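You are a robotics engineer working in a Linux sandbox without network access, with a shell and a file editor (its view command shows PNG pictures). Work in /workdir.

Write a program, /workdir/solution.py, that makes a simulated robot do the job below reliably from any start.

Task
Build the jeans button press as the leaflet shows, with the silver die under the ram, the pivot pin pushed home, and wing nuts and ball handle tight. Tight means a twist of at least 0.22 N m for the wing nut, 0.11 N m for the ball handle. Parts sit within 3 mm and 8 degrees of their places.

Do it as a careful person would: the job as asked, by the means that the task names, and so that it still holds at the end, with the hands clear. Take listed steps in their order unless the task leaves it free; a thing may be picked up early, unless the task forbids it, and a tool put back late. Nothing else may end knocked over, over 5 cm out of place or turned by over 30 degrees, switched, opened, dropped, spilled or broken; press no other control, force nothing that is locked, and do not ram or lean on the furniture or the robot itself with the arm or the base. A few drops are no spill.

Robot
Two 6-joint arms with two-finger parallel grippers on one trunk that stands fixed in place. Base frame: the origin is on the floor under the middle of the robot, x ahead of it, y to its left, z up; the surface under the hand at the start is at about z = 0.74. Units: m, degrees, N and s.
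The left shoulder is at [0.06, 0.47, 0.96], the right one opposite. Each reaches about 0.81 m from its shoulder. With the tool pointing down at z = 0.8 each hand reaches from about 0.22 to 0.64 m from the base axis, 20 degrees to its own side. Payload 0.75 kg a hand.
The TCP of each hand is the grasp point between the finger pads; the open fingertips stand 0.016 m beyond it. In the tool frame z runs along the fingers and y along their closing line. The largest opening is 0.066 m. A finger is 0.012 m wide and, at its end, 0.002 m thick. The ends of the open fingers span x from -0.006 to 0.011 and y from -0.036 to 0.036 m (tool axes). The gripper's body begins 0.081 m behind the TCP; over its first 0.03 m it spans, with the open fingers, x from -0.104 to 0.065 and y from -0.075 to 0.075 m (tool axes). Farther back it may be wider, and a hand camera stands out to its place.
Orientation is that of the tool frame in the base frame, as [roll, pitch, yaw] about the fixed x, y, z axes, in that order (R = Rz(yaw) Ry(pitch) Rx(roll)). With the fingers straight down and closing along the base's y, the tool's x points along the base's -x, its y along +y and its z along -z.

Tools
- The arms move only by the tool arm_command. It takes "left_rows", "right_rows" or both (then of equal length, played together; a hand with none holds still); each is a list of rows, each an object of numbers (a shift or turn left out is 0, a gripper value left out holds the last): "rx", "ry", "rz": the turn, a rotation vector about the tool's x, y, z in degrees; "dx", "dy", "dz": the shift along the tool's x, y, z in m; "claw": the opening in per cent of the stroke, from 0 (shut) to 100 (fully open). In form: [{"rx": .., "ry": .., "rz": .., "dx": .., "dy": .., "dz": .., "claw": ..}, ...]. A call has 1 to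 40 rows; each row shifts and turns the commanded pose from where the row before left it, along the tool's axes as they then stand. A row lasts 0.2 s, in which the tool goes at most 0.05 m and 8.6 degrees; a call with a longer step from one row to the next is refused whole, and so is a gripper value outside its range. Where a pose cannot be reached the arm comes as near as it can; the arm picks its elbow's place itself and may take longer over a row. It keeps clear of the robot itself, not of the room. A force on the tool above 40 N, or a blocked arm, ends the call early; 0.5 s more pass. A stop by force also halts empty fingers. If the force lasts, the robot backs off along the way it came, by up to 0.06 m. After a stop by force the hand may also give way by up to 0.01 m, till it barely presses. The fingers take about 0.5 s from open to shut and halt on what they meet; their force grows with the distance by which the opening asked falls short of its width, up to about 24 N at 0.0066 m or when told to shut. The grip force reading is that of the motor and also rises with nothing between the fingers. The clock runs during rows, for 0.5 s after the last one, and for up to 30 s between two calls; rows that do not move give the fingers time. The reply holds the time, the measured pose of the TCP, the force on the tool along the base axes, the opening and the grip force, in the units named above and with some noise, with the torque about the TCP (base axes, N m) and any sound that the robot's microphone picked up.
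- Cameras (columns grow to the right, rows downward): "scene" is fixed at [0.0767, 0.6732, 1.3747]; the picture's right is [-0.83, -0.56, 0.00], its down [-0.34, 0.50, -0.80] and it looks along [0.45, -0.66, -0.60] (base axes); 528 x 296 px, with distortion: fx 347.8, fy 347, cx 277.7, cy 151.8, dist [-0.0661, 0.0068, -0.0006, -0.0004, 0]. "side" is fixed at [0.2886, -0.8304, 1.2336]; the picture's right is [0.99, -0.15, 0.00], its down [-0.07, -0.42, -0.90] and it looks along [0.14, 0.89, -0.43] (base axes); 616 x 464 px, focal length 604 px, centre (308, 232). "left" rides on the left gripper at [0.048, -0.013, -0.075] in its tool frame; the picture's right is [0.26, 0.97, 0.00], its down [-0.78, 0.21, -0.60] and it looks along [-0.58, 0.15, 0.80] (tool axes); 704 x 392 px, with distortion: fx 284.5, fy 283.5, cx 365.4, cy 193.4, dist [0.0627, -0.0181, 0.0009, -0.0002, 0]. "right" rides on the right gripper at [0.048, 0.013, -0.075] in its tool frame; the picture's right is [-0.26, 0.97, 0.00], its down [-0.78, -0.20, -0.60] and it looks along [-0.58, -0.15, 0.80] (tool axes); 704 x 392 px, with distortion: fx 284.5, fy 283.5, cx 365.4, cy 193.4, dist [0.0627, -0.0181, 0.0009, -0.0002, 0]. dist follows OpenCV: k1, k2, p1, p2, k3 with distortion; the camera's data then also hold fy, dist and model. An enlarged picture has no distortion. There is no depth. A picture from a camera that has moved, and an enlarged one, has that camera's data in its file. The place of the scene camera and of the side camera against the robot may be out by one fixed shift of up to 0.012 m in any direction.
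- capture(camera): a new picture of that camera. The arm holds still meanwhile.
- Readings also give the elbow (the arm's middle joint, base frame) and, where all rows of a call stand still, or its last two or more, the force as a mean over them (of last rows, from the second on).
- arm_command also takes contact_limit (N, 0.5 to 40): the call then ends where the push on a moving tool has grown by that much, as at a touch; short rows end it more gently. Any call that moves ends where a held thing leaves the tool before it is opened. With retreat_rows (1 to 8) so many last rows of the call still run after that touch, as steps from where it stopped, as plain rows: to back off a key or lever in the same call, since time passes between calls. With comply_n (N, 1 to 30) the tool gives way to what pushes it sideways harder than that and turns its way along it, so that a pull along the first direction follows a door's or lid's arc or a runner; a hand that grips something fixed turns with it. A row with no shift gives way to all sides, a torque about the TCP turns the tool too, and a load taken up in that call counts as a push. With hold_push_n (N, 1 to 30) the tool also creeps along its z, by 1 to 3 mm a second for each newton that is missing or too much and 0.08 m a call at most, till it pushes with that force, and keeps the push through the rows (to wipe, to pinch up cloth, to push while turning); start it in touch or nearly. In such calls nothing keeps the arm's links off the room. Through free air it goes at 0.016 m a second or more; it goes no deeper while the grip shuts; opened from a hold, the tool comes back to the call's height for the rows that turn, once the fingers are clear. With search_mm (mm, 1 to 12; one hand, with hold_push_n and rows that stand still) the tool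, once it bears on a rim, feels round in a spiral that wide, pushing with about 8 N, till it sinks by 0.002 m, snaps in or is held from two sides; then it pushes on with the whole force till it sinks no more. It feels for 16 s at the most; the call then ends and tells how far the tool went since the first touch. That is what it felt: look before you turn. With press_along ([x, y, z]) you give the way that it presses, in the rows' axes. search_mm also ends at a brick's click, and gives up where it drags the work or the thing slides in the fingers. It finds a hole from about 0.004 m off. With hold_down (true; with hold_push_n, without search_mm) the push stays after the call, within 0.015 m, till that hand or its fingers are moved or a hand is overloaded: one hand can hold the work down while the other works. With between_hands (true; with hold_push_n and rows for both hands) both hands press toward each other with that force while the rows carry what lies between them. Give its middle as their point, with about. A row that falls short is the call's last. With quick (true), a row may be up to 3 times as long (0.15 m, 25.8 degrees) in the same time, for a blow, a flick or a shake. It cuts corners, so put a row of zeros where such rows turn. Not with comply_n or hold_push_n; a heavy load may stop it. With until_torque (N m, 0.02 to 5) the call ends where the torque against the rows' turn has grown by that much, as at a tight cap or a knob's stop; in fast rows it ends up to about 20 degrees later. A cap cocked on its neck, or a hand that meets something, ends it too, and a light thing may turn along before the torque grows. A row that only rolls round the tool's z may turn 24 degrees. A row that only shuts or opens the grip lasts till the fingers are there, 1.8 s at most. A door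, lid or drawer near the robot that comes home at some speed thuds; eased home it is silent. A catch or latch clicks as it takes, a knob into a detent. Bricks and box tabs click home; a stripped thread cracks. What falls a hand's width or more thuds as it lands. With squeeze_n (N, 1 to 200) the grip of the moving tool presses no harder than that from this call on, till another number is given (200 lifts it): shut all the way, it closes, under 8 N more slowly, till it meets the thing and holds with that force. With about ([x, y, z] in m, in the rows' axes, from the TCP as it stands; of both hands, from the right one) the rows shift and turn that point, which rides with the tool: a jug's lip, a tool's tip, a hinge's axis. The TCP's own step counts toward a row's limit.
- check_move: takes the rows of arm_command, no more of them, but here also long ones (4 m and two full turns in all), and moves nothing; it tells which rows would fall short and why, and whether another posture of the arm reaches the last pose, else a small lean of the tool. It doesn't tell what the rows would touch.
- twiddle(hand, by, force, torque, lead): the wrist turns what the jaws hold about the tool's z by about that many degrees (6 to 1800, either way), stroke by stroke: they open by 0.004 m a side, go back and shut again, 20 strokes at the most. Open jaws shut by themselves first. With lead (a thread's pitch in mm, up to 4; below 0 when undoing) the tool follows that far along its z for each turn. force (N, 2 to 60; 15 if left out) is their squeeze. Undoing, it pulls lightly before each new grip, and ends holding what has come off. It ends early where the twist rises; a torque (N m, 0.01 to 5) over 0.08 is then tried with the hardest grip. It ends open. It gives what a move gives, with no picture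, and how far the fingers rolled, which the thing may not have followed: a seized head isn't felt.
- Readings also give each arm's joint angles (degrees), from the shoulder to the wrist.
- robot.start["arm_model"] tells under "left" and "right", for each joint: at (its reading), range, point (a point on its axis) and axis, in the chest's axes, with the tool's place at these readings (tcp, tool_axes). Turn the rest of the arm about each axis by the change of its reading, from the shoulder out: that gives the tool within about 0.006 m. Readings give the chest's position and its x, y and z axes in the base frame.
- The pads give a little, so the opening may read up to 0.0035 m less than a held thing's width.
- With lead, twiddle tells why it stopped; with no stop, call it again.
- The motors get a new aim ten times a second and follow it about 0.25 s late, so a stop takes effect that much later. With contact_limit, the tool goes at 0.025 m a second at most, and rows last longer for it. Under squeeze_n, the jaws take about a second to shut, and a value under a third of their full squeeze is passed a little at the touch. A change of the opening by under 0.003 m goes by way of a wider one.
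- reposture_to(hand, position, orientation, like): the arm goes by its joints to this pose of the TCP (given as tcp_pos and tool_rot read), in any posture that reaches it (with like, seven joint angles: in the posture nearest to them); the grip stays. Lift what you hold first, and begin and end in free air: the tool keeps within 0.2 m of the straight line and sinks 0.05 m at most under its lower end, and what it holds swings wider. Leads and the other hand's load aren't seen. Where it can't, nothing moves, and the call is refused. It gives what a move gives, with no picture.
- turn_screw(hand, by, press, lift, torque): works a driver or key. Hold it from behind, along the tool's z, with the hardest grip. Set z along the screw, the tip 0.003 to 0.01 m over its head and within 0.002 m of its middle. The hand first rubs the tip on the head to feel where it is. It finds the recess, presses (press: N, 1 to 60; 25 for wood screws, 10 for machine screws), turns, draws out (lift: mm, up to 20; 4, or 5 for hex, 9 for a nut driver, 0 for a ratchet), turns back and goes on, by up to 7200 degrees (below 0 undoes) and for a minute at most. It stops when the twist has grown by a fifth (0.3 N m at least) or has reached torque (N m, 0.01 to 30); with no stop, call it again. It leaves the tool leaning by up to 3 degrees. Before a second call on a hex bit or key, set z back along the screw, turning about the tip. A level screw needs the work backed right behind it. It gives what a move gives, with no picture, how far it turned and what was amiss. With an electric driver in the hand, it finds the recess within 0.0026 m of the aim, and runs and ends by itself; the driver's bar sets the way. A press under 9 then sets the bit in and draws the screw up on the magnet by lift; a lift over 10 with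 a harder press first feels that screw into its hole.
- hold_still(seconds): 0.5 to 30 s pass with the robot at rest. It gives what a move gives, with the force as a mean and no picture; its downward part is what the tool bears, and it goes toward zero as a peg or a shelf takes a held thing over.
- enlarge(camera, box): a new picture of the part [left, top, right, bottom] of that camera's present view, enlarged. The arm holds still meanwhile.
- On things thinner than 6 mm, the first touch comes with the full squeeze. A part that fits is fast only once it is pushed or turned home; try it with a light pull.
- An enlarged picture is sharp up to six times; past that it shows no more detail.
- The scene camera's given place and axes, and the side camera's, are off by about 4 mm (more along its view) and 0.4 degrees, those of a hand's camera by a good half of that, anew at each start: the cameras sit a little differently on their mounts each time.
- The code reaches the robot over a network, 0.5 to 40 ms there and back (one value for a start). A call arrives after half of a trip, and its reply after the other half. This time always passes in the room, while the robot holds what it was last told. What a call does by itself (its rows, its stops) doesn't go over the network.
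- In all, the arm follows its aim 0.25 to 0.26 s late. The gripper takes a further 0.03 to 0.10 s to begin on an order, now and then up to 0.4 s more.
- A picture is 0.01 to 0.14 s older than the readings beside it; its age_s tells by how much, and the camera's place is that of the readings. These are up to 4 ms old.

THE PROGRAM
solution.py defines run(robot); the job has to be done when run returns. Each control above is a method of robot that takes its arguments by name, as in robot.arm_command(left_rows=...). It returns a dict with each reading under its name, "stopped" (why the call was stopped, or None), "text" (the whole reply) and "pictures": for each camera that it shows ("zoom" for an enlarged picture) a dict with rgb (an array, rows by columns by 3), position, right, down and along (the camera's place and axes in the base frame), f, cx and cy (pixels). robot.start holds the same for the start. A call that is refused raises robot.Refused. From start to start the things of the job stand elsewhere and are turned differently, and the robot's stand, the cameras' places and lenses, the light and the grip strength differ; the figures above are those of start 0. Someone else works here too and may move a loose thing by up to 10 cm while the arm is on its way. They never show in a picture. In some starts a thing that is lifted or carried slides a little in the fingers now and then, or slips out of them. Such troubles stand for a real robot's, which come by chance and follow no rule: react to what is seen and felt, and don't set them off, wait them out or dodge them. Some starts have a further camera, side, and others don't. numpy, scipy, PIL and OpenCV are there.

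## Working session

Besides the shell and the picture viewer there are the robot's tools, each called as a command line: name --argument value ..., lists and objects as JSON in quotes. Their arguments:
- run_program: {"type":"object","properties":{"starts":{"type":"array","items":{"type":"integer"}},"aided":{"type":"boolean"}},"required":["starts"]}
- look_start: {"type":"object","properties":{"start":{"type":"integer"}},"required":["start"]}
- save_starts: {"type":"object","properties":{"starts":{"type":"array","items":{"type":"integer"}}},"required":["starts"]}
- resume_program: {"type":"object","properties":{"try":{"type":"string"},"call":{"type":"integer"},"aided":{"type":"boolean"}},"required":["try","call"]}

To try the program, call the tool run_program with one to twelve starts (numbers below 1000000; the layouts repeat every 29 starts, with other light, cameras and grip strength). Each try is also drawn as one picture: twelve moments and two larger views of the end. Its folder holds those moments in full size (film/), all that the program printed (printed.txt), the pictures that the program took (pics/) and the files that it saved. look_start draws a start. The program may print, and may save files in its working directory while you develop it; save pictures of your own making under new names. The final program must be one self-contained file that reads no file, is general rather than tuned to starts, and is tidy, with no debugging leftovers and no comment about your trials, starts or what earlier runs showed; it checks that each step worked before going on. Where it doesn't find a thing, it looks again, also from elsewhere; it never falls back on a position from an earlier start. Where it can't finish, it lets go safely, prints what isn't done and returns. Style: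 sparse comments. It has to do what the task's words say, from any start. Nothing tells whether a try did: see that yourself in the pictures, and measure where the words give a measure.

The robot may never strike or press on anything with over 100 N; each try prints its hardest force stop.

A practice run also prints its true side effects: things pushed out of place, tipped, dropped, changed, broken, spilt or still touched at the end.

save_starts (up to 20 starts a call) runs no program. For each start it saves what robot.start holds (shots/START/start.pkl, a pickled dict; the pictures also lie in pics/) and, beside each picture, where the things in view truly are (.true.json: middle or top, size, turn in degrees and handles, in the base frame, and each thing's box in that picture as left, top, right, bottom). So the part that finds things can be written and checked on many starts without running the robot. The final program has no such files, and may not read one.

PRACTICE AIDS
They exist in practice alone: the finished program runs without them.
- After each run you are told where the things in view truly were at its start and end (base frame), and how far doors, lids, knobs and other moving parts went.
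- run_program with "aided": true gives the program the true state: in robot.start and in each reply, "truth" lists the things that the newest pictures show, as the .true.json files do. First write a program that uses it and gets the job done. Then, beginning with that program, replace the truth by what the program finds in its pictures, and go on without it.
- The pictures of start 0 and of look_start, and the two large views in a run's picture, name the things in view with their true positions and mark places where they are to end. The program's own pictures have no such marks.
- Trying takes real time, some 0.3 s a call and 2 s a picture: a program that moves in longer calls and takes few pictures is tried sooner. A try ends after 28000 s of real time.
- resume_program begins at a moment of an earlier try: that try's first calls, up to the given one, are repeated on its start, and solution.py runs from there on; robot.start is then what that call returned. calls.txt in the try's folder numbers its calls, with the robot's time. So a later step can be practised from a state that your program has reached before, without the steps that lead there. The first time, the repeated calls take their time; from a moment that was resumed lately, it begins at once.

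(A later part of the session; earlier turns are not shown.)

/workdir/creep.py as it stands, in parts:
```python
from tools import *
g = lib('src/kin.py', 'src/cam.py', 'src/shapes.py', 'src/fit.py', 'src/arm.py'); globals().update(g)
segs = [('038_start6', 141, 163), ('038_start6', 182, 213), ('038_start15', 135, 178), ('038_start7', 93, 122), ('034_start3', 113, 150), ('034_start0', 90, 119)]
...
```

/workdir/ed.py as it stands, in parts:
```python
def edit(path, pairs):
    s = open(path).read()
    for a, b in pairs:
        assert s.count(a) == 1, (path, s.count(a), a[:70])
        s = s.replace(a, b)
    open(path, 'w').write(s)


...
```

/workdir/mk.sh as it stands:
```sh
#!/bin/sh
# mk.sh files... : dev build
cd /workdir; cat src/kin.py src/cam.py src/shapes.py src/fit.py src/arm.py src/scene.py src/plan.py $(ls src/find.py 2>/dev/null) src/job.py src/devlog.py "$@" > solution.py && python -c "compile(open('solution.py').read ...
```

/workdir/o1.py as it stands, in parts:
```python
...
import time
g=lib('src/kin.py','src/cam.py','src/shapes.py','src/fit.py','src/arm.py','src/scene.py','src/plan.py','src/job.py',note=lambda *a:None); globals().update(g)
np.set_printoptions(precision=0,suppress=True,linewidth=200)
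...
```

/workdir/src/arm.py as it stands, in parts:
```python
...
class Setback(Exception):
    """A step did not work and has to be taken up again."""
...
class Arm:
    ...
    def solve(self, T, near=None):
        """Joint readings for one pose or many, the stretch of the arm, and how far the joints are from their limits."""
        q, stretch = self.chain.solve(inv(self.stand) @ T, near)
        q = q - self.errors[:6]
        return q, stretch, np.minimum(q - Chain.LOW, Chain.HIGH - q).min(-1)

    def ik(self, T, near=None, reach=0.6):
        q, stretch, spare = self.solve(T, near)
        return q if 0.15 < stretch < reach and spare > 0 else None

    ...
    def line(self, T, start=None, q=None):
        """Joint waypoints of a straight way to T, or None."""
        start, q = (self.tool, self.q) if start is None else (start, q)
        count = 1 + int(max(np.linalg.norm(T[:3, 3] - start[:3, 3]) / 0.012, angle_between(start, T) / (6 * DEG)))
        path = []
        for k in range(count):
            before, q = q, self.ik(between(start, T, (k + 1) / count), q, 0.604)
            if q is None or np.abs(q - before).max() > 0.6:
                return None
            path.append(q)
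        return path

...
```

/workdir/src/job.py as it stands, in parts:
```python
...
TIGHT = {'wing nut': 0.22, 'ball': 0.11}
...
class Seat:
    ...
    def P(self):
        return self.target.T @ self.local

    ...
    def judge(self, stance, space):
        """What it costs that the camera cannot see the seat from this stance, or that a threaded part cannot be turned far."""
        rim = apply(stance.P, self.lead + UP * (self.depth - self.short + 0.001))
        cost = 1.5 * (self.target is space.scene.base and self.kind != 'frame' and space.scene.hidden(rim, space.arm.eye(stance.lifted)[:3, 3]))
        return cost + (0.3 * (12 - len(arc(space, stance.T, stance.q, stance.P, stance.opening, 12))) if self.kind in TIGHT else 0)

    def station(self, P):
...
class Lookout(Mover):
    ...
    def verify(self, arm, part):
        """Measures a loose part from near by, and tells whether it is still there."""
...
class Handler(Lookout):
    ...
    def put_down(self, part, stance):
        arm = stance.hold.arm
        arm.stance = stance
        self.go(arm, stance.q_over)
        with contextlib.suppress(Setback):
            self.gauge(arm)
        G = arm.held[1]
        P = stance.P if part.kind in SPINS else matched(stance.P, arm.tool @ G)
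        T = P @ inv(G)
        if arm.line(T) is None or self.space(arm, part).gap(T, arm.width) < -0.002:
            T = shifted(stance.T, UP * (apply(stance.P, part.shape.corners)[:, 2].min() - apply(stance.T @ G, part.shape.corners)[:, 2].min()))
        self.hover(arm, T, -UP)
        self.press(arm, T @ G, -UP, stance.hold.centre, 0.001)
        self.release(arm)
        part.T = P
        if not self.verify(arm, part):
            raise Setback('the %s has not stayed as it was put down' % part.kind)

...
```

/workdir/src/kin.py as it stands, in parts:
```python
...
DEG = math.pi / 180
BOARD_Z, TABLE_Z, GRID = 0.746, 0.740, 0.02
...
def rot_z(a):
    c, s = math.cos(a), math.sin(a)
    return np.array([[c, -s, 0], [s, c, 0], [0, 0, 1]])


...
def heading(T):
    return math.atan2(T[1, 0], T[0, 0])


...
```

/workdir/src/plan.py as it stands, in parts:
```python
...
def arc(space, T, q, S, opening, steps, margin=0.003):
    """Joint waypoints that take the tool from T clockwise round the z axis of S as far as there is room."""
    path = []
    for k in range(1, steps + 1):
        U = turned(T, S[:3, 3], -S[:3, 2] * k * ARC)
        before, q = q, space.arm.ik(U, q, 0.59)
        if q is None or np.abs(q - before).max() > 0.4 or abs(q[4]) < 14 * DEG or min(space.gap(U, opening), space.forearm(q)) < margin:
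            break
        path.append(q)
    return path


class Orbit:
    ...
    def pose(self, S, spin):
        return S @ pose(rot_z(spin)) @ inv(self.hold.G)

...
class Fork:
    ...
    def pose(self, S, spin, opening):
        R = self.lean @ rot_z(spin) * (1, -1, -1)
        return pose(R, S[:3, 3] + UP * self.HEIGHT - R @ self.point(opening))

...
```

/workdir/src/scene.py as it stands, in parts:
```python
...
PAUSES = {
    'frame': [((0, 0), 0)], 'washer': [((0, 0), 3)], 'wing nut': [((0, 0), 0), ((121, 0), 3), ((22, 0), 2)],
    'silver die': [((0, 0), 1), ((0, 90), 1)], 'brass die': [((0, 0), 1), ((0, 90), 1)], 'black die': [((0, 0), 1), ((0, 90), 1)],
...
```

```bash
cd /workdir && export OMP_NUM_THREADS=1 && cat ed.py && python - <<'E'
from ed import *
edit('src/scene.py',[("((121, 0), 3), ((22, 0), 2)]","((121, 0), 3), ((38, 0), 2)]")])
edit('src/job.py',[("""        part.T = P
        if not self.verify(arm, part):
            raise Setback('the %s has not stayed""","""        part.T = P if P[2, 2] < 0.7 else pose(rot_z(heading(P)), (*P[:2, 3], BOARD_Z))
        if not self.verify(arm, part):
            raise Setback('the %s has not stayed""")])
edit('src/arm.py',[("""    def ik(self, T, near=None, reach=0.6):
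        q, stretch, spare = self.solve(T, near)
        return q if 0.15 < stretch < reach and spare > 0 else None""","""    def ik(self, T, near=None, reach=0.6, margin=0.0):
        q, stretch, spare = self.solve(T, near)
        return q if 0.15 < stretch < reach and spare > margin else None"""),
("(k + 1) / count), q, 0.604)","(k + 1) / count), q, 0.604, -1.5 * DEG)")])
edit('src/plan.py',[("space.arm.ik(U, q, 0.59)","space.arm.ik(U, q, 0.59, 5 * DEG)")])
E
(python mock.py 8 > tmp/m8.out 2>&1 &) ; timeout 500 python mock.py 15; cat tmp/m8.out; grep "plan wing\|start thread" tmp/mock_15.txt tmp/mock_8.txt
```

```text
def edit(path, pairs):
    s = open(path).read()
    for a, b in pairs:
        assert s.count(a) == 1, (path, s.count(a), a[:70])
        s = s.replace(a, b)
    open(path, 'w').write(s)


def swap(path, first, following, new):
    """replace from `first` up to (not including) `following`"""
    s = open(path).read()
    assert s.count(first) == 1, (path, s.count(first), first)
    i = s.index(first); j = s.index(following, i + 1) if following else len(s)
    open(path, 'w').write(s[:i] + new + s[j:])
START 15 left [] calls 831 pics 172 clock 1239 cpu 66
START 8 left [] calls 869 pics 184 clock 1340 cpu 66
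tmp/mock_15.txt:[122] plan wing nut left ((0, 0, 12.5), (1, 0, 0)) 20 1 0.0974 True
tmp/mock_15.txt:[145]   start thread 108
tmp/mock_15.txt:[260] plan wing nut right ((0, 0, 12.5), (1, 0, 0)) 100 -1 10.9 False
tmp/mock_15.txt:[282] plan wing nut right ((0, 0, 12.5), (1, 0, 0)) 40 -1 0.988 True
tmp/mock_15.txt:[305]   start thread 72
tmp/mock_15.txt:[723]   start thread 138
tmp/mock_8.txt:[168] plan wing nut left ((0, 0, 12.5), (1, 0, 0)) 20 1 0.105 True
tmp/mock_8.txt:[192]   start thread 66
tmp/mock_8.txt:[315] plan wing nut right ((0, 0, 12.5), (1, 0, 0)) 30 1 1.27 True
tmp/mock_8.txt:[339]   start thread 54
tmp/mock_8.txt:[740]   start thread 12
```

```bash
cd /workdir && grep -H "start thread" tmp/mock_*.txt | sed 's/tmp.mock_//; s/.txt:\[[0-9]*\] *start thread//' | awk '{a[$1]=a[$1]" "$2} END{for(k in a) print k, a[k]}' | sort -n | tr '\n' ';'; echo; grep -H -A2 "start thread" runs/03[4-8]*/notes.txt | grep -v "^--" | sed 's/runs.//; s/.notes.txt//' | cut -c1-110 | grep "start thread\|pull" | head -50
```

```text
0  72 72 54;1  78 66 60;2  66 54 42;3  6 72 114;4  30 78 84;5  78 66 84;6  66 42 78;7  90 54 120;8  66 54 12;9  78 66 60;10  66 72 18;11  60 66 78;12  108 72 114;13  78 96 84;14  72 54 78;15  108 72 138;17  36 60 72;18  78 66;
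034_start0:[258]   start thread 66
034_start0:[1098]   start thread 54
034_start1:[245]   start thread 78
034_start1:[1287]   start thread 54
034_start10:[271]   start thread 84
034_start10:[525]   start thread 54
034_start12:[379]   start thread 102
034_start12:[572]   start thread 54
034_start2:[200]   start thread 78
034_start2:[686]   start thread 18
034_start3:[226]   start thread 66
034_start3:[1039]   start thread 96
034_start4:[215]   start thread 24
034_start4:[272]   start thread 66
034_start6:[220]   start thread 54
034_start6:[983]   start thread 60
038_start10:[307]   start thread 84
038_start10-[309]   pull 3.63
038_start10:[323]   start thread 84
038_start10-[325]   pull 6.54
038_start10:[358]   start thread 84
038_start10-[360]   pull 4.55
038_start10:[617]   start thread 54
038_start15:[311]   start thread 102
038_start15-[313]   pull 1.2
038_start15:[1092]   start thread 78
038_start15-[1094]   pull 9.73
038_start15:[1113]   start thread 78
038_start15-[1115]   pull 9.92
038_start15:[1140]   start thread 78
038_start15-[1142]   pull 11.9
038_start15:[1165]   start thread 78
038_start15-[1167]   pull 5.92
038_start15:[1187]   start thread 78
038_start15-[1189]   pull 7.52
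038_start15:[1209]   start thread 78
038_start15-[1211]   pull 8.2
038_start15:[1231]   start thread 78
038_start15-[1233]   pull 7.52
038_start7:[259]   start thread 90
038_start7-[261]   pull 0.895
038_start7:[516]   start thread 54
038_start7-[518]   pull 0.196
038_start7:[1092]   start thread 120
038_start7-[1095]   pull 3.69
038_start7:[1122]   start thread 120
038_start7-[1125]   pull 3.9
```

```bash
cd /workdir && grep -B9 "start thread 6$" tmp/mock_3.txt | cut -c1-150 | grep "go \|plan"; grep -B14 "start thread 12$" tmp/mock_8.txt | cut -c1-150 | grep "go \|plan\|peek";  grep -B14 "start thread 18$" tmp/mock_10.txt | cut -c1-150 | grep "go \|plan\|peek"; grep "plan ball\|plan wing" tmp/mock_{3,8,10}.txt
```

```text
[93] go left 1 [-63.8  46.7  66.2  -8.1  60.5  57.8]
[103] go left 4 [-29.8  33.9  87.9  -5.6  48.8  34.8]
[715] plan ball right ((0, 0, 21.5), (0, 1, 0)) 60 1 4.97 True
[715] go left 1 [ 19.5 -34.1 122.8  -0.3  91.2   2.6]
[716] go right 1 [ 21.3  12.4 131.8  -5.9  51.8 100.3]
[726] go right 2 [  56.9   50.3   47.   -24.    26.2 -153.9]
[729]   peek 22 0
[697] plan ball right ((0, 0, 21.5), (0, 1, 0)) 60 -1 4.24 True
[697] go right 2 [  6.4  34.  129.3 -11.  -45.6   4.3]
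[707] go right 3 [ 48.   53.   40.8  42.7  34.3 -49. ]
[709]   peek 22 210
tmp/mock_3.txt:[93] plan wing nut left ((0, 0, 7), (0, 1, 0)) 10 -1 0.911 True
tmp/mock_3.txt:[240] plan wing nut right ((0, 0, 12.5), (1, 0, 0)) 40 -1 1.05 True
tmp/mock_3.txt:[661] plan ball left ((0, 0, 21.5), (0, 1, 0)) 30 1 0.194 True
tmp/mock_8.txt:[168] plan wing nut left ((0, 0, 12.5), (1, 0, 0)) 20 1 0.105 True
tmp/mock_8.txt:[315] plan wing nut right ((0, 0, 12.5), (1, 0, 0)) 30 1 1.27 True
tmp/mock_8.txt:[715] plan ball right ((0, 0, 21.5), (0, 1, 0)) 60 1 4.97 True
tmp/mock_10.txt:[151] plan wing nut left ((0, 0, 12.5), (1, 0, 0)) 20 1 0.152 True
tmp/mock_10.txt:[298] plan wing nut right ((0, 0, 12.5), (1, 0, 0)) 30 1 1.19 True
tmp/mock_10.txt:[697] plan ball right ((0, 0, 21.5), (0, 1, 0)) 60 -1 4.24 True
```

```bash
cd /workdir && grep -A9 "start thread 18" runs/034_start2/notes.txt | cut -c1-170; echo; grep -A9 "start thread 24" runs/034_start4/notes.txt | cut -c1-170
```

```text
[686]   start thread 18
[687]    >> arm_command None stops so far: 1, the hardest at 40 N
[688]    >> arm_command None stops so far: 1, the hardest at 40 N
[688]   let go [-0.1 -0.1  0.3]
[689]    >> arm_command None stops so far: 1, the hardest at 40 N
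[690]   fit ball [ 1.2 -0.6  1.1] [ 0.  -0.  -0.1] 0.076 230
[690] checkpoint 12in
[690] orbit left 45 -1 156 1.15
[690] go right 1 [-19.  -35.  123.3  -1.8  90.1  -2. ]
[691]    >> arm_command None stops so far: 1, the hardest at 40 N

[215]   start thread 24
[217]   let go [-0.6  1.  -0.9]
[219]   fit wing nut [-0.4  0.6  0. ] [-0.  -0.6  0.1] 0.705 228
[219]    TRUE wing nut [-85.   0.  27.] yaw -24 tilt 0 | base [ 479. -120.  765.] -90
[219] checkpoint 3in
[219] orbit left 37 -1 90 1.34
[219] go right 3 [-14.6 -34.2 122.4  -2.6  92.6  -0.1]
[220] go left 1 [-61.2  55.2  51.4  38.5  53.6 -69. ]
[224]   aim [-3.5 -2.3 -1.1] [0.2 0.5 0.1] 0.584 659
[224]   aim base [ 0.  -0.  -0.1] [ 0.1 -0.   0.1] 0.943 534
```

```bash
cd /workdir && export OMP_NUM_THREADS=1 && python - <<'E'
from ed import *
edit('src/job.py',[("""        return cost + (0.3 * (12 - len(arc(space, stance.T, stance.q, stance.P, stance.opening, 12))) if self.kind in TIGHT else 0)
""","""        if self.kind in TIGHT:
            short = 12 - len(arc(space, stance.T, stance.q, stance.P, stance.opening, 12))
            cost += 0.3 * short + 0.5 * max(short - 6, 0)
        return cost
""")])
E
(RATE="{'halt':0.02,'slip':0.02,'miss':0.1,'thread':0.3}" SEED=1 python mock.py 8 > tmp/m8.out 2>&1 &) ; RATE="{'halt':0.02,'slip':0.02,'miss':0.1,'thread':0.3}" SEED=2 timeout 500 python mock.py 10; sleep 10; cat tmp/m8.out; grep "plan ball\|start thread" tmp/mock_10.txt tmp/mock_8.txt | tail -12
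```

```text
START 10 left [] calls 1066 pics 216 clock 1595 cpu 94
    6 x force 
    3 x missed the wing nut 
    2 x the held thing left the tool 
START 8 left [] calls 1054 pics 205 clock 1570 cpu 88
    1 x missed the frame 
    4 x force 
    1 x the held thing left the tool 
    1 x missed the spring 
tmp/mock_10.txt:[259]   start thread 66
tmp/mock_10.txt:[421]   start thread 60
tmp/mock_10.txt:[440]   start thread 60
tmp/mock_10.txt:[481]   start thread 54
tmp/mock_10.txt:[886] plan ball right ((0, 0, 21.5), (0, 1, 0)) 60 -1 4.24 True
tmp/mock_10.txt:[909]   start thread 18
tmp/mock_8.txt:[276]   start thread 66
tmp/mock_8.txt:[472]   start thread 54
tmp/mock_8.txt:[889] plan ball right ((0, 0, 21.5), (0, 1, 0)) 60 -1 5.2 True
tmp/mock_8.txt:[913]   start thread 36
```

```bash
cd /workdir && ./mk.sh exp/full.py && rm -rf src_039 && cp -r src src_039 && df -h /workdir | tail -1 && ls runs | tail -3
```

```text
/dev/vda        252G  4.7G   77G   6% /
038_start7
038_start8
038_start9
```

run_program --starts '[290,291,293,295,297,298,300,302,303,305,306,309]' --aided true

```text
start 290: the program ran to its end; ended at 1873 s after 1198 calls; force stops 0; side effects: none; picture: runs/039_start290/film.png
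truly, at the start (base frame, m): press frame middle [0.456, -0.292, 0.831], turned 91.0 degrees; washer middle [0.322, 0.075, 0.755], turned -90.0 degrees; washer middle [0.322, 0.025, 0.755], turned -90.0 degrees; button die middle [0.568, 0.231, 0.759], turned 135.0 degrees; rivet die middle [0.408, 0.153, 0.759], turned 6.0 degrees; eyelet die middle [0.286, -0.073, 0.759], turned -98.0 degrees; return spring middle [0.535, 0.317, 0.759], turned 120.0 degrees; press ram middle [0.35, 0.357, 0.783], turned 77.0 degrees; press lever middle [0.614, -0.109, 0.756], turned -105.0 degrees; pivot pin middle [0.378, -0.21, 0.754], turned -90.0 degrees; wing nut middle [0.329, 0.139, 0.755], turned 107.0 degrees; wing nut middle [0.581, 0.037, 0.755], turned 42.0 degrees; ball handle middle [0.613, -0.348, 0.763], turned 122.0 degrees; press base middle [0.479, -0.02, 0.765], turned -90.0 degrees; grey project board middle [0.482, -0.02, 0.758], turned -90.0 degrees
truly, at the end (base frame, m): press frame middle [0.495, -0.024, 0.851], turned -91.0 degrees; washer middle [0.495, 0.061, 0.777], turned 70.0 degrees; washer middle [0.494, -0.109, 0.777], turned -97.0 degrees; button die middle [0.495, 0.006, 0.779], turned -128.0 degrees; rivet die middle [0.447, 0.026, 0.769], turned -170.0 degrees; eyelet die middle [0.447, -0.033, 0.769], turned 109.0 degrees; return spring middle [0.495, 0.006, 0.889], turned -148.0 degrees; press ram middle [0.495, 0.006, 0.871], turned -116.0 degrees; press lever middle [0.495, 0.015, 0.924], turned -90.0 degrees; pivot pin middle [0.486, -0.053, 0.924], turned -90.0 degrees; wing nut middle [0.496, 0.061, 0.787], turned -124.0 degrees; wing nut middle [0.493, -0.109, 0.787], turned 115.0 degrees; ball handle middle [0.495, 0.087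, 0.942], turned -18.0 degrees
setback: the wing nut is not where it was
setback: stopped in row 13 (right hand): the held thing left the tool; the commanded pose is now the measured one
undone []

start 291: the program ran to its end; ended at 2230 s after 1622 calls; force stops 0; side effects: none; picture: runs/039_start291/film.png
truly, at the start (base frame, m): press frame middle [0.491, -0.358, 0.831], turned 162.0 degrees; washer middle [0.372, 0.025, 0.755], turned -90.0 degrees; washer middle [0.372, -0.025, 0.755], turned -90.0 degrees; button die middle [0.413, 0.17, 0.759], turned -73.0 degrees; rivet die middle [0.342, 0.127, 0.759], turned -137.0 degrees; eyelet die middle [0.339, 0.063, 0.759], turned 146.0 degrees; return spring middle [0.588, 0.08, 0.759], turned -1.0 degrees; press ram middle [0.663, 0.195, 0.789], turned -29.0 degrees; press lever middle [0.647, -0.057, 0.756], turned -67.0 degrees; pivot pin middle [0.428, -0.26, 0.754], turned -90.0 degrees; wing nut middle [0.396, -0.211, 0.755], turned -163.0 degrees; wing nut middle [0.441, 0.0, 0.755], turned -74.0 degrees; ball handle middle [0.581, -0.247, 0.763], turned 165.0 degrees; press base middle [0.529, -0.07, 0.765], turned -90.0 degrees; grey project board middle [0.532, -0.07, 0.758], turned -90.0 degrees
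truly, at the end (base frame, m): press frame middle [0.562, -0.087, 0.851], turned -100.0 degrees; washer middle [0.576, -0.003, 0.777], turned 2.0 degrees; washer middle [0.548, -0.17, 0.777], turned -77.0 degrees; button die middle [0.567, -0.058, 0.779], turned 20.0 degrees; rivet die middle [0.522, -0.029, 0.769], turned 155.0 degrees; eyelet die middle [0.512, -0.089, 0.769], turned 60.0 degrees; return spring middle [0.567, -0.057, 0.889], turned -54.0 degrees; press ram middle [0.567, -0.057, 0.871], turned -60.0 degrees; press lever middle [0.567, -0.049, 0.924], turned -99.0 degrees; pivot pin middle [0.547, -0.114, 0.924], turned -99.0 degrees; wing nut middle [0.547, -0.17, 0.787], turned 109.0 degrees; wing nut middle [0.576, -0.003, 0.787], turned -121.0 degrees; ball handle middle [0.577, 0.022, 0.94], turned 73.0 degrees
setback: the wing nut was not to be seen from the hand that turns it
setback: missed the hub of the wing nut
setback: missed the hub of the wing nut
setback: missed the hub of the wing nut
setback: missed the hub of the wing nut
setback: missed the hub of the wing nut
setback: missed the hub of the wing nut
setback: something is in the way
undone ['wing nut', 'ball']

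start 293: the program ran to its end; ended at 446 s after 351 calls; force stops 0; side effects: none; picture: runs/039_start293/film.png
truly, at the start (base frame, m): press frame middle [0.547, -0.111, 0.831], turned 170.0 degrees; washer middle [0.322, 0.225, 0.755], turned -90.0 degrees; washer middle [0.322, 0.175, 0.755], turned -90.0 degrees; button die middle [0.595, 0.118, 0.759], turned -76.0 degrees; rivet die middle [0.293, 0.295, 0.759], turned 71.0 degrees; eyelet die middle [0.554, 0.432, 0.759], turned -85.0 degrees; return spring middle [0.274, 0.176, 0.759], turned 129.0 degrees; press ram middle [0.415, 0.302, 0.789], turned 3.0 degrees; press lever middle [0.384, 0.128, 0.756], turned -90.0 degrees; pivot pin middle [0.378, -0.06, 0.754], turned -90.0 degrees; wing nut middle [0.285, -0.044, 0.755], turned 63.0 degrees; wing nut middle [0.496, -0.262, 0.749], turned 80.0 degrees; ball handle middle [0.285, -0.123, 0.763], turned 103.0 degrees; press base middle [0.479, 0.13, 0.765], turned -90.0 degrees; grey project board middle [0.482, 0.13, 0.758], turned -90.0 degrees
truly, at the end (base frame, m): press frame middle [0.522, -0.101, 0.831], turned 141.0 degrees; washer middle [0.322, 0.225, 0.755], turned -90.0 degrees; washer middle [0.322, 0.175, 0.755], turned -90.0 degrees; button die middle [0.595, 0.118, 0.759], turned -76.0 degrees; rivet die middle [0.293, 0.295, 0.759], turned 71.0 degrees; eyelet die middle [0.554, 0.432, 0.759], turned -85.0 degrees; return spring middle [0.274, 0.176, 0.759], turned 129.0 degrees; press ram middle [0.415, 0.302, 0.789], turned 3.0 degrees; press lever middle [0.384, 0.128, 0.756], turned -90.0 degrees; pivot pin middle [0.378, -0.06, 0.754], turned -90.0 degrees; wing nut middle [0.285, -0.044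, 0.755], turned 63.0 degrees; wing nut middle [0.496, -0.262, 0.749], turned 80.0 degrees; ball handle middle [0.285, -0.123, 0.763], turned 103.0 degrees
setback: the frame does not go in
undone ['frame']

start 295: the program ran to its end; ended at 1690 s after 1223 calls; force stops 0; side effects: none; picture: runs/039_start295/film.png
truly, at the start (base frame, m): press frame middle [0.537, -0.362, 0.831], turned -81.0 degrees; washer middle [0.322, -0.025, 0.755], turned -90.0 degrees; washer middle [0.322, -0.075, 0.755], turned -90.0 degrees; button die middle [0.286, -0.106, 0.759], turned 83.0 degrees; rivet die middle [0.599, 0.126, 0.755], turned -11.0 degrees; eyelet die middle [0.59, 0.039, 0.759], turned -19.0 degrees; return spring middle [0.508, 0.035, 0.759], turned -130.0 degrees; press ram middle [0.517, 0.083, 0.789], turned -55.0 degrees; press lever middle [0.372, -0.041, 0.756], turned -106.0 degrees; pivot pin middle [0.378, -0.31, 0.754], turned -90.0 degrees; wing nut middle [0.429, 0.103, 0.755], turned 137.0 degrees; wing nut middle [0.28, -0.065, 0.755], turned -18.0 degrees; ball handle middle [0.36, -0.263, 0.763], turned 4.0 degrees; press base middle [0.479, -0.12, 0.765], turned -90.0 degrees; grey project board middle [0.482, -0.12, 0.758], turned -90.0 degrees
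truly, at the end (base frame, m): press frame middle [0.495, -0.125, 0.851], turned -92.0 degrees; washer middle [0.499, -0.041, 0.777], turned -153.0 degrees; washer middle [0.492, -0.211, 0.777], turned -92.0 degrees; button die middle [0.496, -0.096, 0.779], turned -8.0 degrees; rivet die middle [0.449, -0.075, 0.769], turned -14.0 degrees; eyelet die middle [0.447, -0.134, 0.769], turned -36.0 degrees; return spring middle [0.495, -0.095, 0.889], turned -175.0 degrees; press ram middle [0.496, -0.095, 0.871], turned -105.0 degrees; press lever middle [0.465, -0.017, 0.775], turned -86.0 degrees; pivot pin middle [0.379, -0.31, 0.754], turned -90.0 degrees; wing nut middle [0.498, -0.041, 0.789], turned 154.0 degrees; wing nut middle [0.492, -0.211, 0.787], turned -74.0 degrees; ball handle middle [0.361, -0.263, 0.763], turned 4.0 degrees
setback: missed the hub of the wing nut
setback: missed the hub of the wing nut
setback: the wings do not stand as expected
setback: the lever is not in its place
setback: no way to grip the lever
setback: no way to grip the lever
setback: no way to grip the lever
setback: no way to grip the lever
setback: no way to grip the lever
setback: no way to grip the lever
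undone ['wing nut', 'lever']

start 297: the program ran to its end; ended at 2157 s after 1419 calls; force stops 0; side effects: none; picture: runs/039_start297/film.png
truly, at the start (base frame, m): press frame middle [0.475, -0.242, 0.831], turned 151.0 degrees; washer middle [0.272, 0.175, 0.755], turned -90.0 degrees; washer middle [0.272, 0.125, 0.755], turned -90.0 degrees; button die middle [0.46, 0.243, 0.759], turned -143.0 degrees; rivet die middle [0.289, 0.383, 0.759], turned 171.0 degrees; eyelet die middle [0.559, 0.313, 0.759], turned 77.0 degrees; return spring middle [0.605, 0.268, 0.759], turned -88.0 degrees; press ram middle [0.577, 0.11, 0.789], turned 12.0 degrees; press lever middle [0.458, -0.071, 0.756], turned -178.0 degrees; pivot pin middle [0.328, -0.11, 0.754], turned -90.0 degrees; wing nut middle [0.362, 0.244, 0.755], turned -54.0 degrees; wing nut middle [0.568, -0.008, 0.755], turned 127.0 degrees; ball handle middle [0.314, -0.31, 0.757], turned 38.0 degrees; press base middle [0.429, 0.08, 0.765], turned -90.0 degrees; grey project board middle [0.432, 0.08, 0.758], turned -90.0 degrees
truly, at the end (base frame, m): press frame middle [0.451, 0.075, 0.851], turned -92.0 degrees; washer middle [0.403, 0.221, 0.747], turned 0.0 degrees; washer middle [0.447, -0.011, 0.777], turned 165.0 degrees; button die middle [0.452, 0.105, 0.779], turned -23.0 degrees; rivet die middle [0.404, 0.126, 0.769], turned 4.0 degrees; eyelet die middle [0.402, 0.066, 0.769], turned -147.0 degrees; return spring middle [0.452, 0.105, 0.889], turned -137.0 degrees; press ram middle [0.452, 0.105, 0.871], turned -2.0 degrees; press lever middle [0.452, 0.115, 0.924], turned -92.0 degrees; pivot pin middle [0.442, 0.047, 0.924], turned -90.0 degrees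; wing nut middle [0.453, 0.159, 0.785], turned -141.0 degrees; wing nut middle [0.447, -0.011, 0.787], turned -69.0 degrees; ball handle middle [0.454, 0.187, 0.94], turned -35.0 degrees
setback: the washer does not go in
setback: no place to put the washer down
setback: no place to put the washer down
setback: no place to put the washer down
setback: no place to put the washer down
setback: no place to put the washer down
setback: no place to put the washer down
setback: stopped in row 25 (left hand): the held thing left the tool; the commanded pose is now the measured one
setback: the wing nut is not where it was
undone ['washer']

start 298: the program ran to its end; ended at 2259 s after 1507 calls; force stops 0; side effects: none; picture: runs/039_start298/film.png
truly, at the start (base frame, m): press frame middle [0.557, -0.352, 0.829], turned 26.0 degrees; washer middle [0.322, 0.125, 0.755], turned -90.0 degrees; washer middle [0.322, 0.075, 0.755], turned -90.0 degrees; button die middle [0.612, 0.085, 0.759], turned 177.0 degrees; rivet die middle [0.316, 0.225, 0.759], turned 114.0 degrees; eyelet die middle [0.598, 0.291, 0.759], turned -51.0 degrees; return spring middle [0.372, 0.369, 0.759], turned 37.0 degrees; press ram middle [0.598, 0.184, 0.789], turned -141.0 degrees; press lever middle [0.528, -0.144, 0.756], turned -179.0 degrees; pivot pin middle [0.378, -0.16, 0.754], turned -90.0 degrees; wing nut middle [0.339, -0.305, 0.755], turned -163.0 degrees; wing nut middle [0.574, -0.1, 0.755], turned -95.0 degrees; ball handle middle [0.284, -0.406, 0.755], turned 41.0 degrees; press base middle [0.479, 0.03, 0.765], turned -90.0 degrees; grey project board middle [0.482, 0.03, 0.758], turned -90.0 degrees
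truly, at the end (base frame, m): press frame middle [0.491, 0.025, 0.851], turned -93.0 degrees; washer middle [0.496, 0.11, 0.777], turned -69.0 degrees; washer middle [0.488, -0.06, 0.777], turned -95.0 degrees; button die middle [0.493, 0.055, 0.779], turned 66.0 degrees; rivet die middle [0.446, 0.077, 0.769], turned 79.0 degrees; eyelet die middle [0.443, 0.017, 0.769], turned 27.0 degrees; return spring middle [0.492, 0.056, 0.889], turned 167.0 degrees; press ram middle [0.493, 0.056, 0.871], turned -96.0 degrees; press lever middle [0.493, 0.065, 0.924], turned -92.0 degrees; pivot pin middle [0.482, -0.003, 0.924], turned -92.0 degrees; wing nut middle [0.487, -0.06, 0.787], turned -76.0 degrees; wing nut middle [0.495, 0.11, 0.787], turned 27.0 degrees; ball handle middle [0.496, 0.137, 0.94], turned 48.0 degrees
setback: the wing nut is not where it was
setback: stopped in row 25 (left hand): the held thing left the tool; the commanded pose is now the measured one
setback: stopped in row 10 (left hand): the held thing left the tool; the commanded pose is now the measured one
setback: stopped in row 8 (left hand): the held thing left the tool; the commanded pose is now the measured one
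undone []

start 300: the program ran to its end; ended at 1797 s after 1150 calls; force stops 0; side effects: none; picture: runs/039_start300/film.png
truly, at the start (base frame, m): press frame middle [0.609, -0.122, 0.831], turned 71.0 degrees; washer middle [0.322, 0.125, 0.755], turned -90.0 degrees; washer middle [0.322, 0.075, 0.755], turned -90.0 degrees; button die middle [0.28, 0.294, 0.759], turned -145.0 degrees; rivet die middle [0.586, 0.157, 0.759], turned 179.0 degrees; eyelet die middle [0.466, 0.183, 0.759], turned -21.0 degrees; return spring middle [0.413, 0.34, 0.759], turned 52.0 degrees; press ram middle [0.617, 0.324, 0.789], turned -112.0 degrees; press lever middle [0.384, 0.028, 0.756], turned -90.0 degrees; pivot pin middle [0.378, -0.16, 0.754], turned -90.0 degrees; wing nut middle [0.294, 0.223, 0.755], turned 168.0 degrees; wing nut middle [0.468, -0.147, 0.755], turned 175.0 degrees; ball handle middle [0.572, -0.368, 0.757], turned 104.0 degrees; press base middle [0.479, 0.03, 0.765], turned -90.0 degrees; grey project board middle [0.482, 0.03, 0.758], turned -90.0 degrees
truly, at the end (base frame, m): press frame middle [0.496, 0.027, 0.851], turned -91.0 degrees; washer middle [0.496, 0.112, 0.777], turned 116.0 degrees; washer middle [0.495, -0.058, 0.777], turned -104.0 degrees; button die middle [0.496, 0.057, 0.779], turned 81.0 degrees; rivet die middle [0.449, 0.078, 0.769], turned -132.0 degrees; eyelet die middle [0.447, 0.018, 0.769], turned 117.0 degrees; return spring middle [0.497, 0.058, 0.889], turned -82.0 degrees; press ram middle [0.497, 0.058, 0.871], turned -124.0 degrees; press lever middle [0.496, 0.067, 0.924], turned -91.0 degrees; pivot pin middle [0.487, -0.001, 0.924], turned -89.0 degrees; wing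 nut middle [0.497, 0.112, 0.787], turned -158.0 degrees; wing nut middle [0.494, -0.058, 0.787], turned -77.0 degrees; ball handle middle [0.497, 0.138, 0.94], turned 173.0 degrees
undone []

start 302: the program ran to its end; ended at 440 s after 344 calls; force stops 0; side effects: none; picture: runs/039_start302/film.png
truly, at the start (base frame, m): press frame middle [0.419, -0.25, 0.83], turned 76.0 degrees; washer middle [0.322, 0.225, 0.755], turned -90.0 degrees; washer middle [0.322, 0.175, 0.755], turned -90.0 degrees; button die middle [0.669, 0.274, 0.759], turned -168.0 degrees; rivet die middle [0.356, 0.246, 0.759], turned -63.0 degrees; eyelet die middle [0.346, 0.399, 0.759], turned 1.0 degrees; return spring middle [0.278, 0.17, 0.759], turned -155.0 degrees; press ram middle [0.411, 0.452, 0.789], turned 113.0 degrees; press lever middle [0.592, 0.182, 0.756], turned -119.0 degrees; pivot pin middle [0.378, -0.06, 0.754], turned -90.0 degrees; wing nut middle [0.372, 0.133, 0.755], turned 6.0 degrees; wing nut middle [0.438, 0.343, 0.755], turned -7.0 degrees; ball handle middle [0.288, -0.127, 0.763], turned 71.0 degrees; press base middle [0.479, 0.13, 0.765], turned -90.0 degrees; grey project board middle [0.482, 0.13, 0.758], turned -90.0 degrees
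truly, at the end (base frame, m): press frame middle [0.522, -0.095, 0.831], turned 143.0 degrees; washer middle [0.322, 0.225, 0.755], turned -90.0 degrees; washer middle [0.322, 0.175, 0.755], turned -90.0 degrees; button die middle [0.669, 0.274, 0.759], turned -168.0 degrees; rivet die middle [0.356, 0.246, 0.759], turned -63.0 degrees; eyelet die middle [0.346, 0.399, 0.759], turned 1.0 degrees; return spring middle [0.278, 0.17, 0.759], turned -155.0 degrees; press ram middle [0.411, 0.452, 0.789], turned 113.0 degrees; press lever middle [0.592, 0.182, 0.756], turned -119.0 degrees; pivot pin middle [0.378, -0.06, 0.754], turned -90.0 degrees; wing nut middle [0.372, 0.133, 0.755], turned 6.0 degrees; wing nut middle [0.438, 0.343, 0.755], turned -7.0 degrees; ball handle middle [0.288, -0.127, 0.763], turned 71.0 degrees
undone ['frame']

start 303: the program ran to its end; ended at 2224 s after 1672 calls; force stops 0; side effects: none; picture: runs/039_start303/film.png
truly, at the start (base frame, m): press frame middle [0.591, -0.372, 0.831], turned -92.0 degrees; washer middle [0.322, -0.025, 0.755], turned -90.0 degrees; washer middle [0.322, -0.075, 0.755], turned -90.0 degrees; button die middle [0.396, 0.01, 0.759], turned 26.0 degrees; rivet die middle [0.383, 0.089, 0.759], turned 146.0 degrees; eyelet die middle [0.531, 0.245, 0.753], turned 112.0 degrees; return spring middle [0.581, 0.168, 0.759], turned -15.0 degrees; press ram middle [0.409, 0.267, 0.749], turned -1.0 degrees; press lever middle [0.384, -0.122, 0.756], turned -90.0 degrees; pivot pin middle [0.378, -0.31, 0.754], turned -90.0 degrees; wing nut middle [0.536, 0.116, 0.755], turned 176.0 degrees; wing nut middle [0.3, -0.296, 0.755], turned -42.0 degrees; ball handle middle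 [0.31, -0.205, 0.763], turned 41.0 degrees; press base middle [0.479, -0.12, 0.765], turned -90.0 degrees; grey project board middle [0.482, -0.12, 0.758], turned -90.0 degrees
truly, at the end (base frame, m): press frame middle [0.511, -0.119, 0.851], turned -95.0 degrees; washer middle [0.518, -0.035, 0.777], turned 156.0 degrees; washer middle [0.504, -0.204, 0.777], turned 85.0 degrees; button die middle [0.513, -0.089, 0.779], turned 26.0 degrees; rivet die middle [0.467, -0.066, 0.769], turned 93.0 degrees; eyelet die middle [0.462, -0.125, 0.769], turned 155.0 degrees; return spring middle [0.513, -0.088, 0.889], turned -10.0 degrees; press ram middle [0.513, -0.089, 0.871], turned -49.0 degrees; press lever middle [0.513, -0.08, 0.924], turned -94.0 degrees; pivot pin middle [0.5, -0.147, 0.924], turned -94.0 degrees; wing nut middle [0.517, -0.035, 0.787], turned -69.0 degrees; wing nut middle [0.504, -0.204, 0.787], turned -53.0 degrees; ball handle middle [0.518, -0.008, 0.94], turned -64.0 degrees
setback: the wing nut was not to be seen from the hand that turns it
setback: missed the hub of the wing nut
setback: missed the hub of the wing nut
setback: the wings do not stand as expected
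setback: missed the hub of the wing nut
undone ['wing nut']

start 305: the program ran to its end; ended at 1914 s after 1248 calls; force stops 0; side effects: none; picture: runs/039_start305/film.png
truly, at the start (base frame, m): press frame middle [0.514, -0.255, 0.829], turned 88.0 degrees; washer middle [0.322, 0.225, 0.755], turned -90.0 degrees; washer middle [0.322, 0.175, 0.755], turned -90.0 degrees; button die middle [0.648, 0.213, 0.759], turned -38.0 degrees; rivet die middle [0.571, 0.19, 0.759], turned -1.0 degrees; eyelet die middle [0.656, 0.265, 0.759], turned -24.0 degrees; return spring middle [0.402, 0.347, 0.759], turned 155.0 degrees; press ram middle [0.485, 0.353, 0.789], turned 24.0 degrees; press lever middle [0.284, 0.062, 0.756], turned 90.0 degrees; pivot pin middle [0.378, -0.06, 0.754], turned -90.0 degrees; wing nut middle [0.303, -0.232, 0.746], turned 175.0 degrees; wing nut middle [0.273, 0.214, 0.755], turned 59.0 degrees; ball handle middle [0.313, -0.091, 0.763], turned -61.0 degrees; press base middle [0.479, 0.13, 0.765], turned -90.0 degrees; grey project board middle [0.482, 0.13, 0.758], turned -90.0 degrees
truly, at the end (base frame, m): press frame middle [0.495, 0.121, 0.851], turned -92.0 degrees; washer middle [0.496, 0.207, 0.777], turned 116.0 degrees; washer middle [0.492, 0.037, 0.777], turned 177.0 degrees; button die middle [0.495, 0.15, 0.779], turned -84.0 degrees; rivet die middle [0.448, 0.173, 0.769], turned 87.0 degrees; eyelet die middle [0.446, 0.113, 0.769], turned -7.0 degrees; return spring middle [0.495, 0.151, 0.889], turned -129.0 degrees; press ram middle [0.496, 0.151, 0.871], turned -172.0 degrees; press lever middle [0.496, 0.161, 0.924], turned -92.0 degrees; pivot pin middle [0.486,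 0.093, 0.924], turned -83.0 degrees; wing nut middle [0.369, -0.163, 0.753], turned -26.0 degrees; wing nut middle [0.497, 0.206, 0.787], turned -141.0 degrees; ball handle middle [0.498, 0.233, 0.94], turned -163.0 degrees
setback: the wing nut has not stayed as it was put down
setback: the wing nut is not to be found
undone ['wing nut']

start 306: the program ran to its end; ended at 1761 s after 1183 calls; force stops 0; side effects: none; picture: runs/039_start306/film.png
truly, at the start (base frame, m): press frame middle [0.563, -0.431, 0.83], turned 160.0 degrees; washer middle [0.322, 0.025, 0.755], turned -90.0 degrees; washer middle [0.322, -0.025, 0.755], turned -90.0 degrees; button die middle [0.45, 0.24, 0.759], turned 83.0 degrees; rivet die middle [0.532, 0.11, 0.759], turned -104.0 degrees; eyelet die middle [0.304, 0.09, 0.759], turned 28.0 degrees; return spring middle [0.58, -0.016, 0.759], turned -153.0 degrees; press ram middle [0.34, 0.244, 0.789], turned -69.0 degrees; press lever middle [0.631, -0.182, 0.756], turned -121.0 degrees; pivot pin middle [0.378, -0.26, 0.754], turned -90.0 degrees; wing nut middle [0.394, 0.019, 0.755], turned -168.0 degrees; wing nut middle [0.304, -0.331, 0.755], turned -152.0 degrees; ball handle middle [0.367, -0.426, 0.757], turned -94.0 degrees; press base middle [0.479, -0.07, 0.765], turned -90.0 degrees; grey project board middle [0.482, -0.07, 0.758], turned -90.0 degrees
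truly, at the end (base frame, m): press frame middle [0.492, -0.072, 0.851], turned -90.0 degrees; washer middle [0.491, 0.012, 0.777], turned -29.0 degrees; washer middle [0.492, -0.158, 0.777], turned -88.0 degrees; button die middle [0.492, -0.042, 0.779], turned -174.0 degrees; rivet die middle [0.443, -0.023, 0.769], turned -105.0 degrees; eyelet die middle [0.444, -0.083, 0.769], turned -105.0 degrees; return spring middle [0.581, -0.015, 0.759], turned -153.0 degrees; press ram middle [0.492, -0.042, 0.849], turned 83.0 degrees; press lever middle [0.457, 0.06, 0.771], turned -109.0 degrees; pivot pin middle [0.379, -0.26, 0.754], turned -90.0 degrees; wing nut middle [0.491, 0.012, 0.787], turned -122.0 degrees; wing nut middle [0.492, -0.158, 0.787], turned -62.0 degrees; ball handle middle [0.367, -0.426, 0.757], turned -94.0 degrees
setback: no way to grip the spring
setback: no way to grip the spring
setback: no way to grip the spring
setback: no way to grip the spring
setback: no way to grip the spring
setback: no way to grip the spring
setback: no way to grip the spring
setback: the ram is not in its place
setback: the lever is not in its place
setback: the lever is not in its place
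setback: the lever is not in its place
setback: no way to grip the lever
setback: no way to grip the lever
undone ['spring', 'ram', 'lever']

start 309: the program ran to its end; ended at 1878 s after 1290 calls; force stops 0; side effects: none; picture: runs/039_start309/film.png
truly, at the start (base frame, m): press frame middle [0.597, -0.316, 0.831], turned 91.0 degrees; washer middle [0.372, 0.075, 0.755], turned -90.0 degrees; washer middle [0.372, 0.025, 0.755], turned -90.0 degrees; button die middle [0.405, 0.258, 0.757], turned -91.0 degrees; rivet die middle [0.585, 0.197, 0.759], turned -126.0 degrees; eyelet die middle [0.404, 0.127, 0.759], turned 80.0 degrees; return spring middle [0.589, 0.343, 0.753], turned -48.0 degrees; press ram middle [0.646, -0.078, 0.789], turned 16.0 degrees; press lever middle [0.434, -0.022, 0.756], turned -90.0 degrees; pivot pin middle [0.428, -0.21, 0.754], turned -90.0 degrees; wing nut middle [0.536, 0.187, 0.755], turned 129.0 degrees; wing nut middle [0.337, -0.383, 0.749], turned 104.0 degrees; ball handle middle [0.392, -0.109, 0.763], turned -130.0 degrees; press base middle [0.529, -0.02, 0.765], turned -90.0 degrees; grey project board middle [0.532, -0.02, 0.758], turned -90.0 degrees
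truly, at the end (base frame, m): press frame middle [0.564, -0.023, 0.851], turned -80.0 degrees; washer middle [0.549, 0.06, 0.777], turned -51.0 degrees; washer middle [0.578, -0.107, 0.777], turned -115.0 degrees; button die middle [0.559, 0.006, 0.779], turned 149.0 degrees; rivet die middle [0.507, 0.017, 0.769], turned -131.0 degrees; eyelet die middle [0.518, -0.042, 0.769], turned 46.0 degrees; return spring middle [0.558, 0.007, 0.889], turned 3.0 degrees; press ram middle [0.559, 0.007, 0.871], turned -22.0 degrees; press lever middle [0.556, 0.023, 0.924], turned -81.0 degrees; pivot pin middle [0.433, -0.093, 0.754], turned -39.0 degrees; wing nut middle [0.549, 0.06, 0.787], turned 84.0 degrees; wing nut middle [0.578, -0.107, 0.788], turned 71.0 degrees; ball handle middle [0.393, -0.109, 0.763], turned -130.0 degrees
setback: missed the hub of the wing nut
setback: the wings do not stand as expected
setback: the pin is not in the fork
setback: the pin is not in the fork
undone ['wing nut', 'pin']
```

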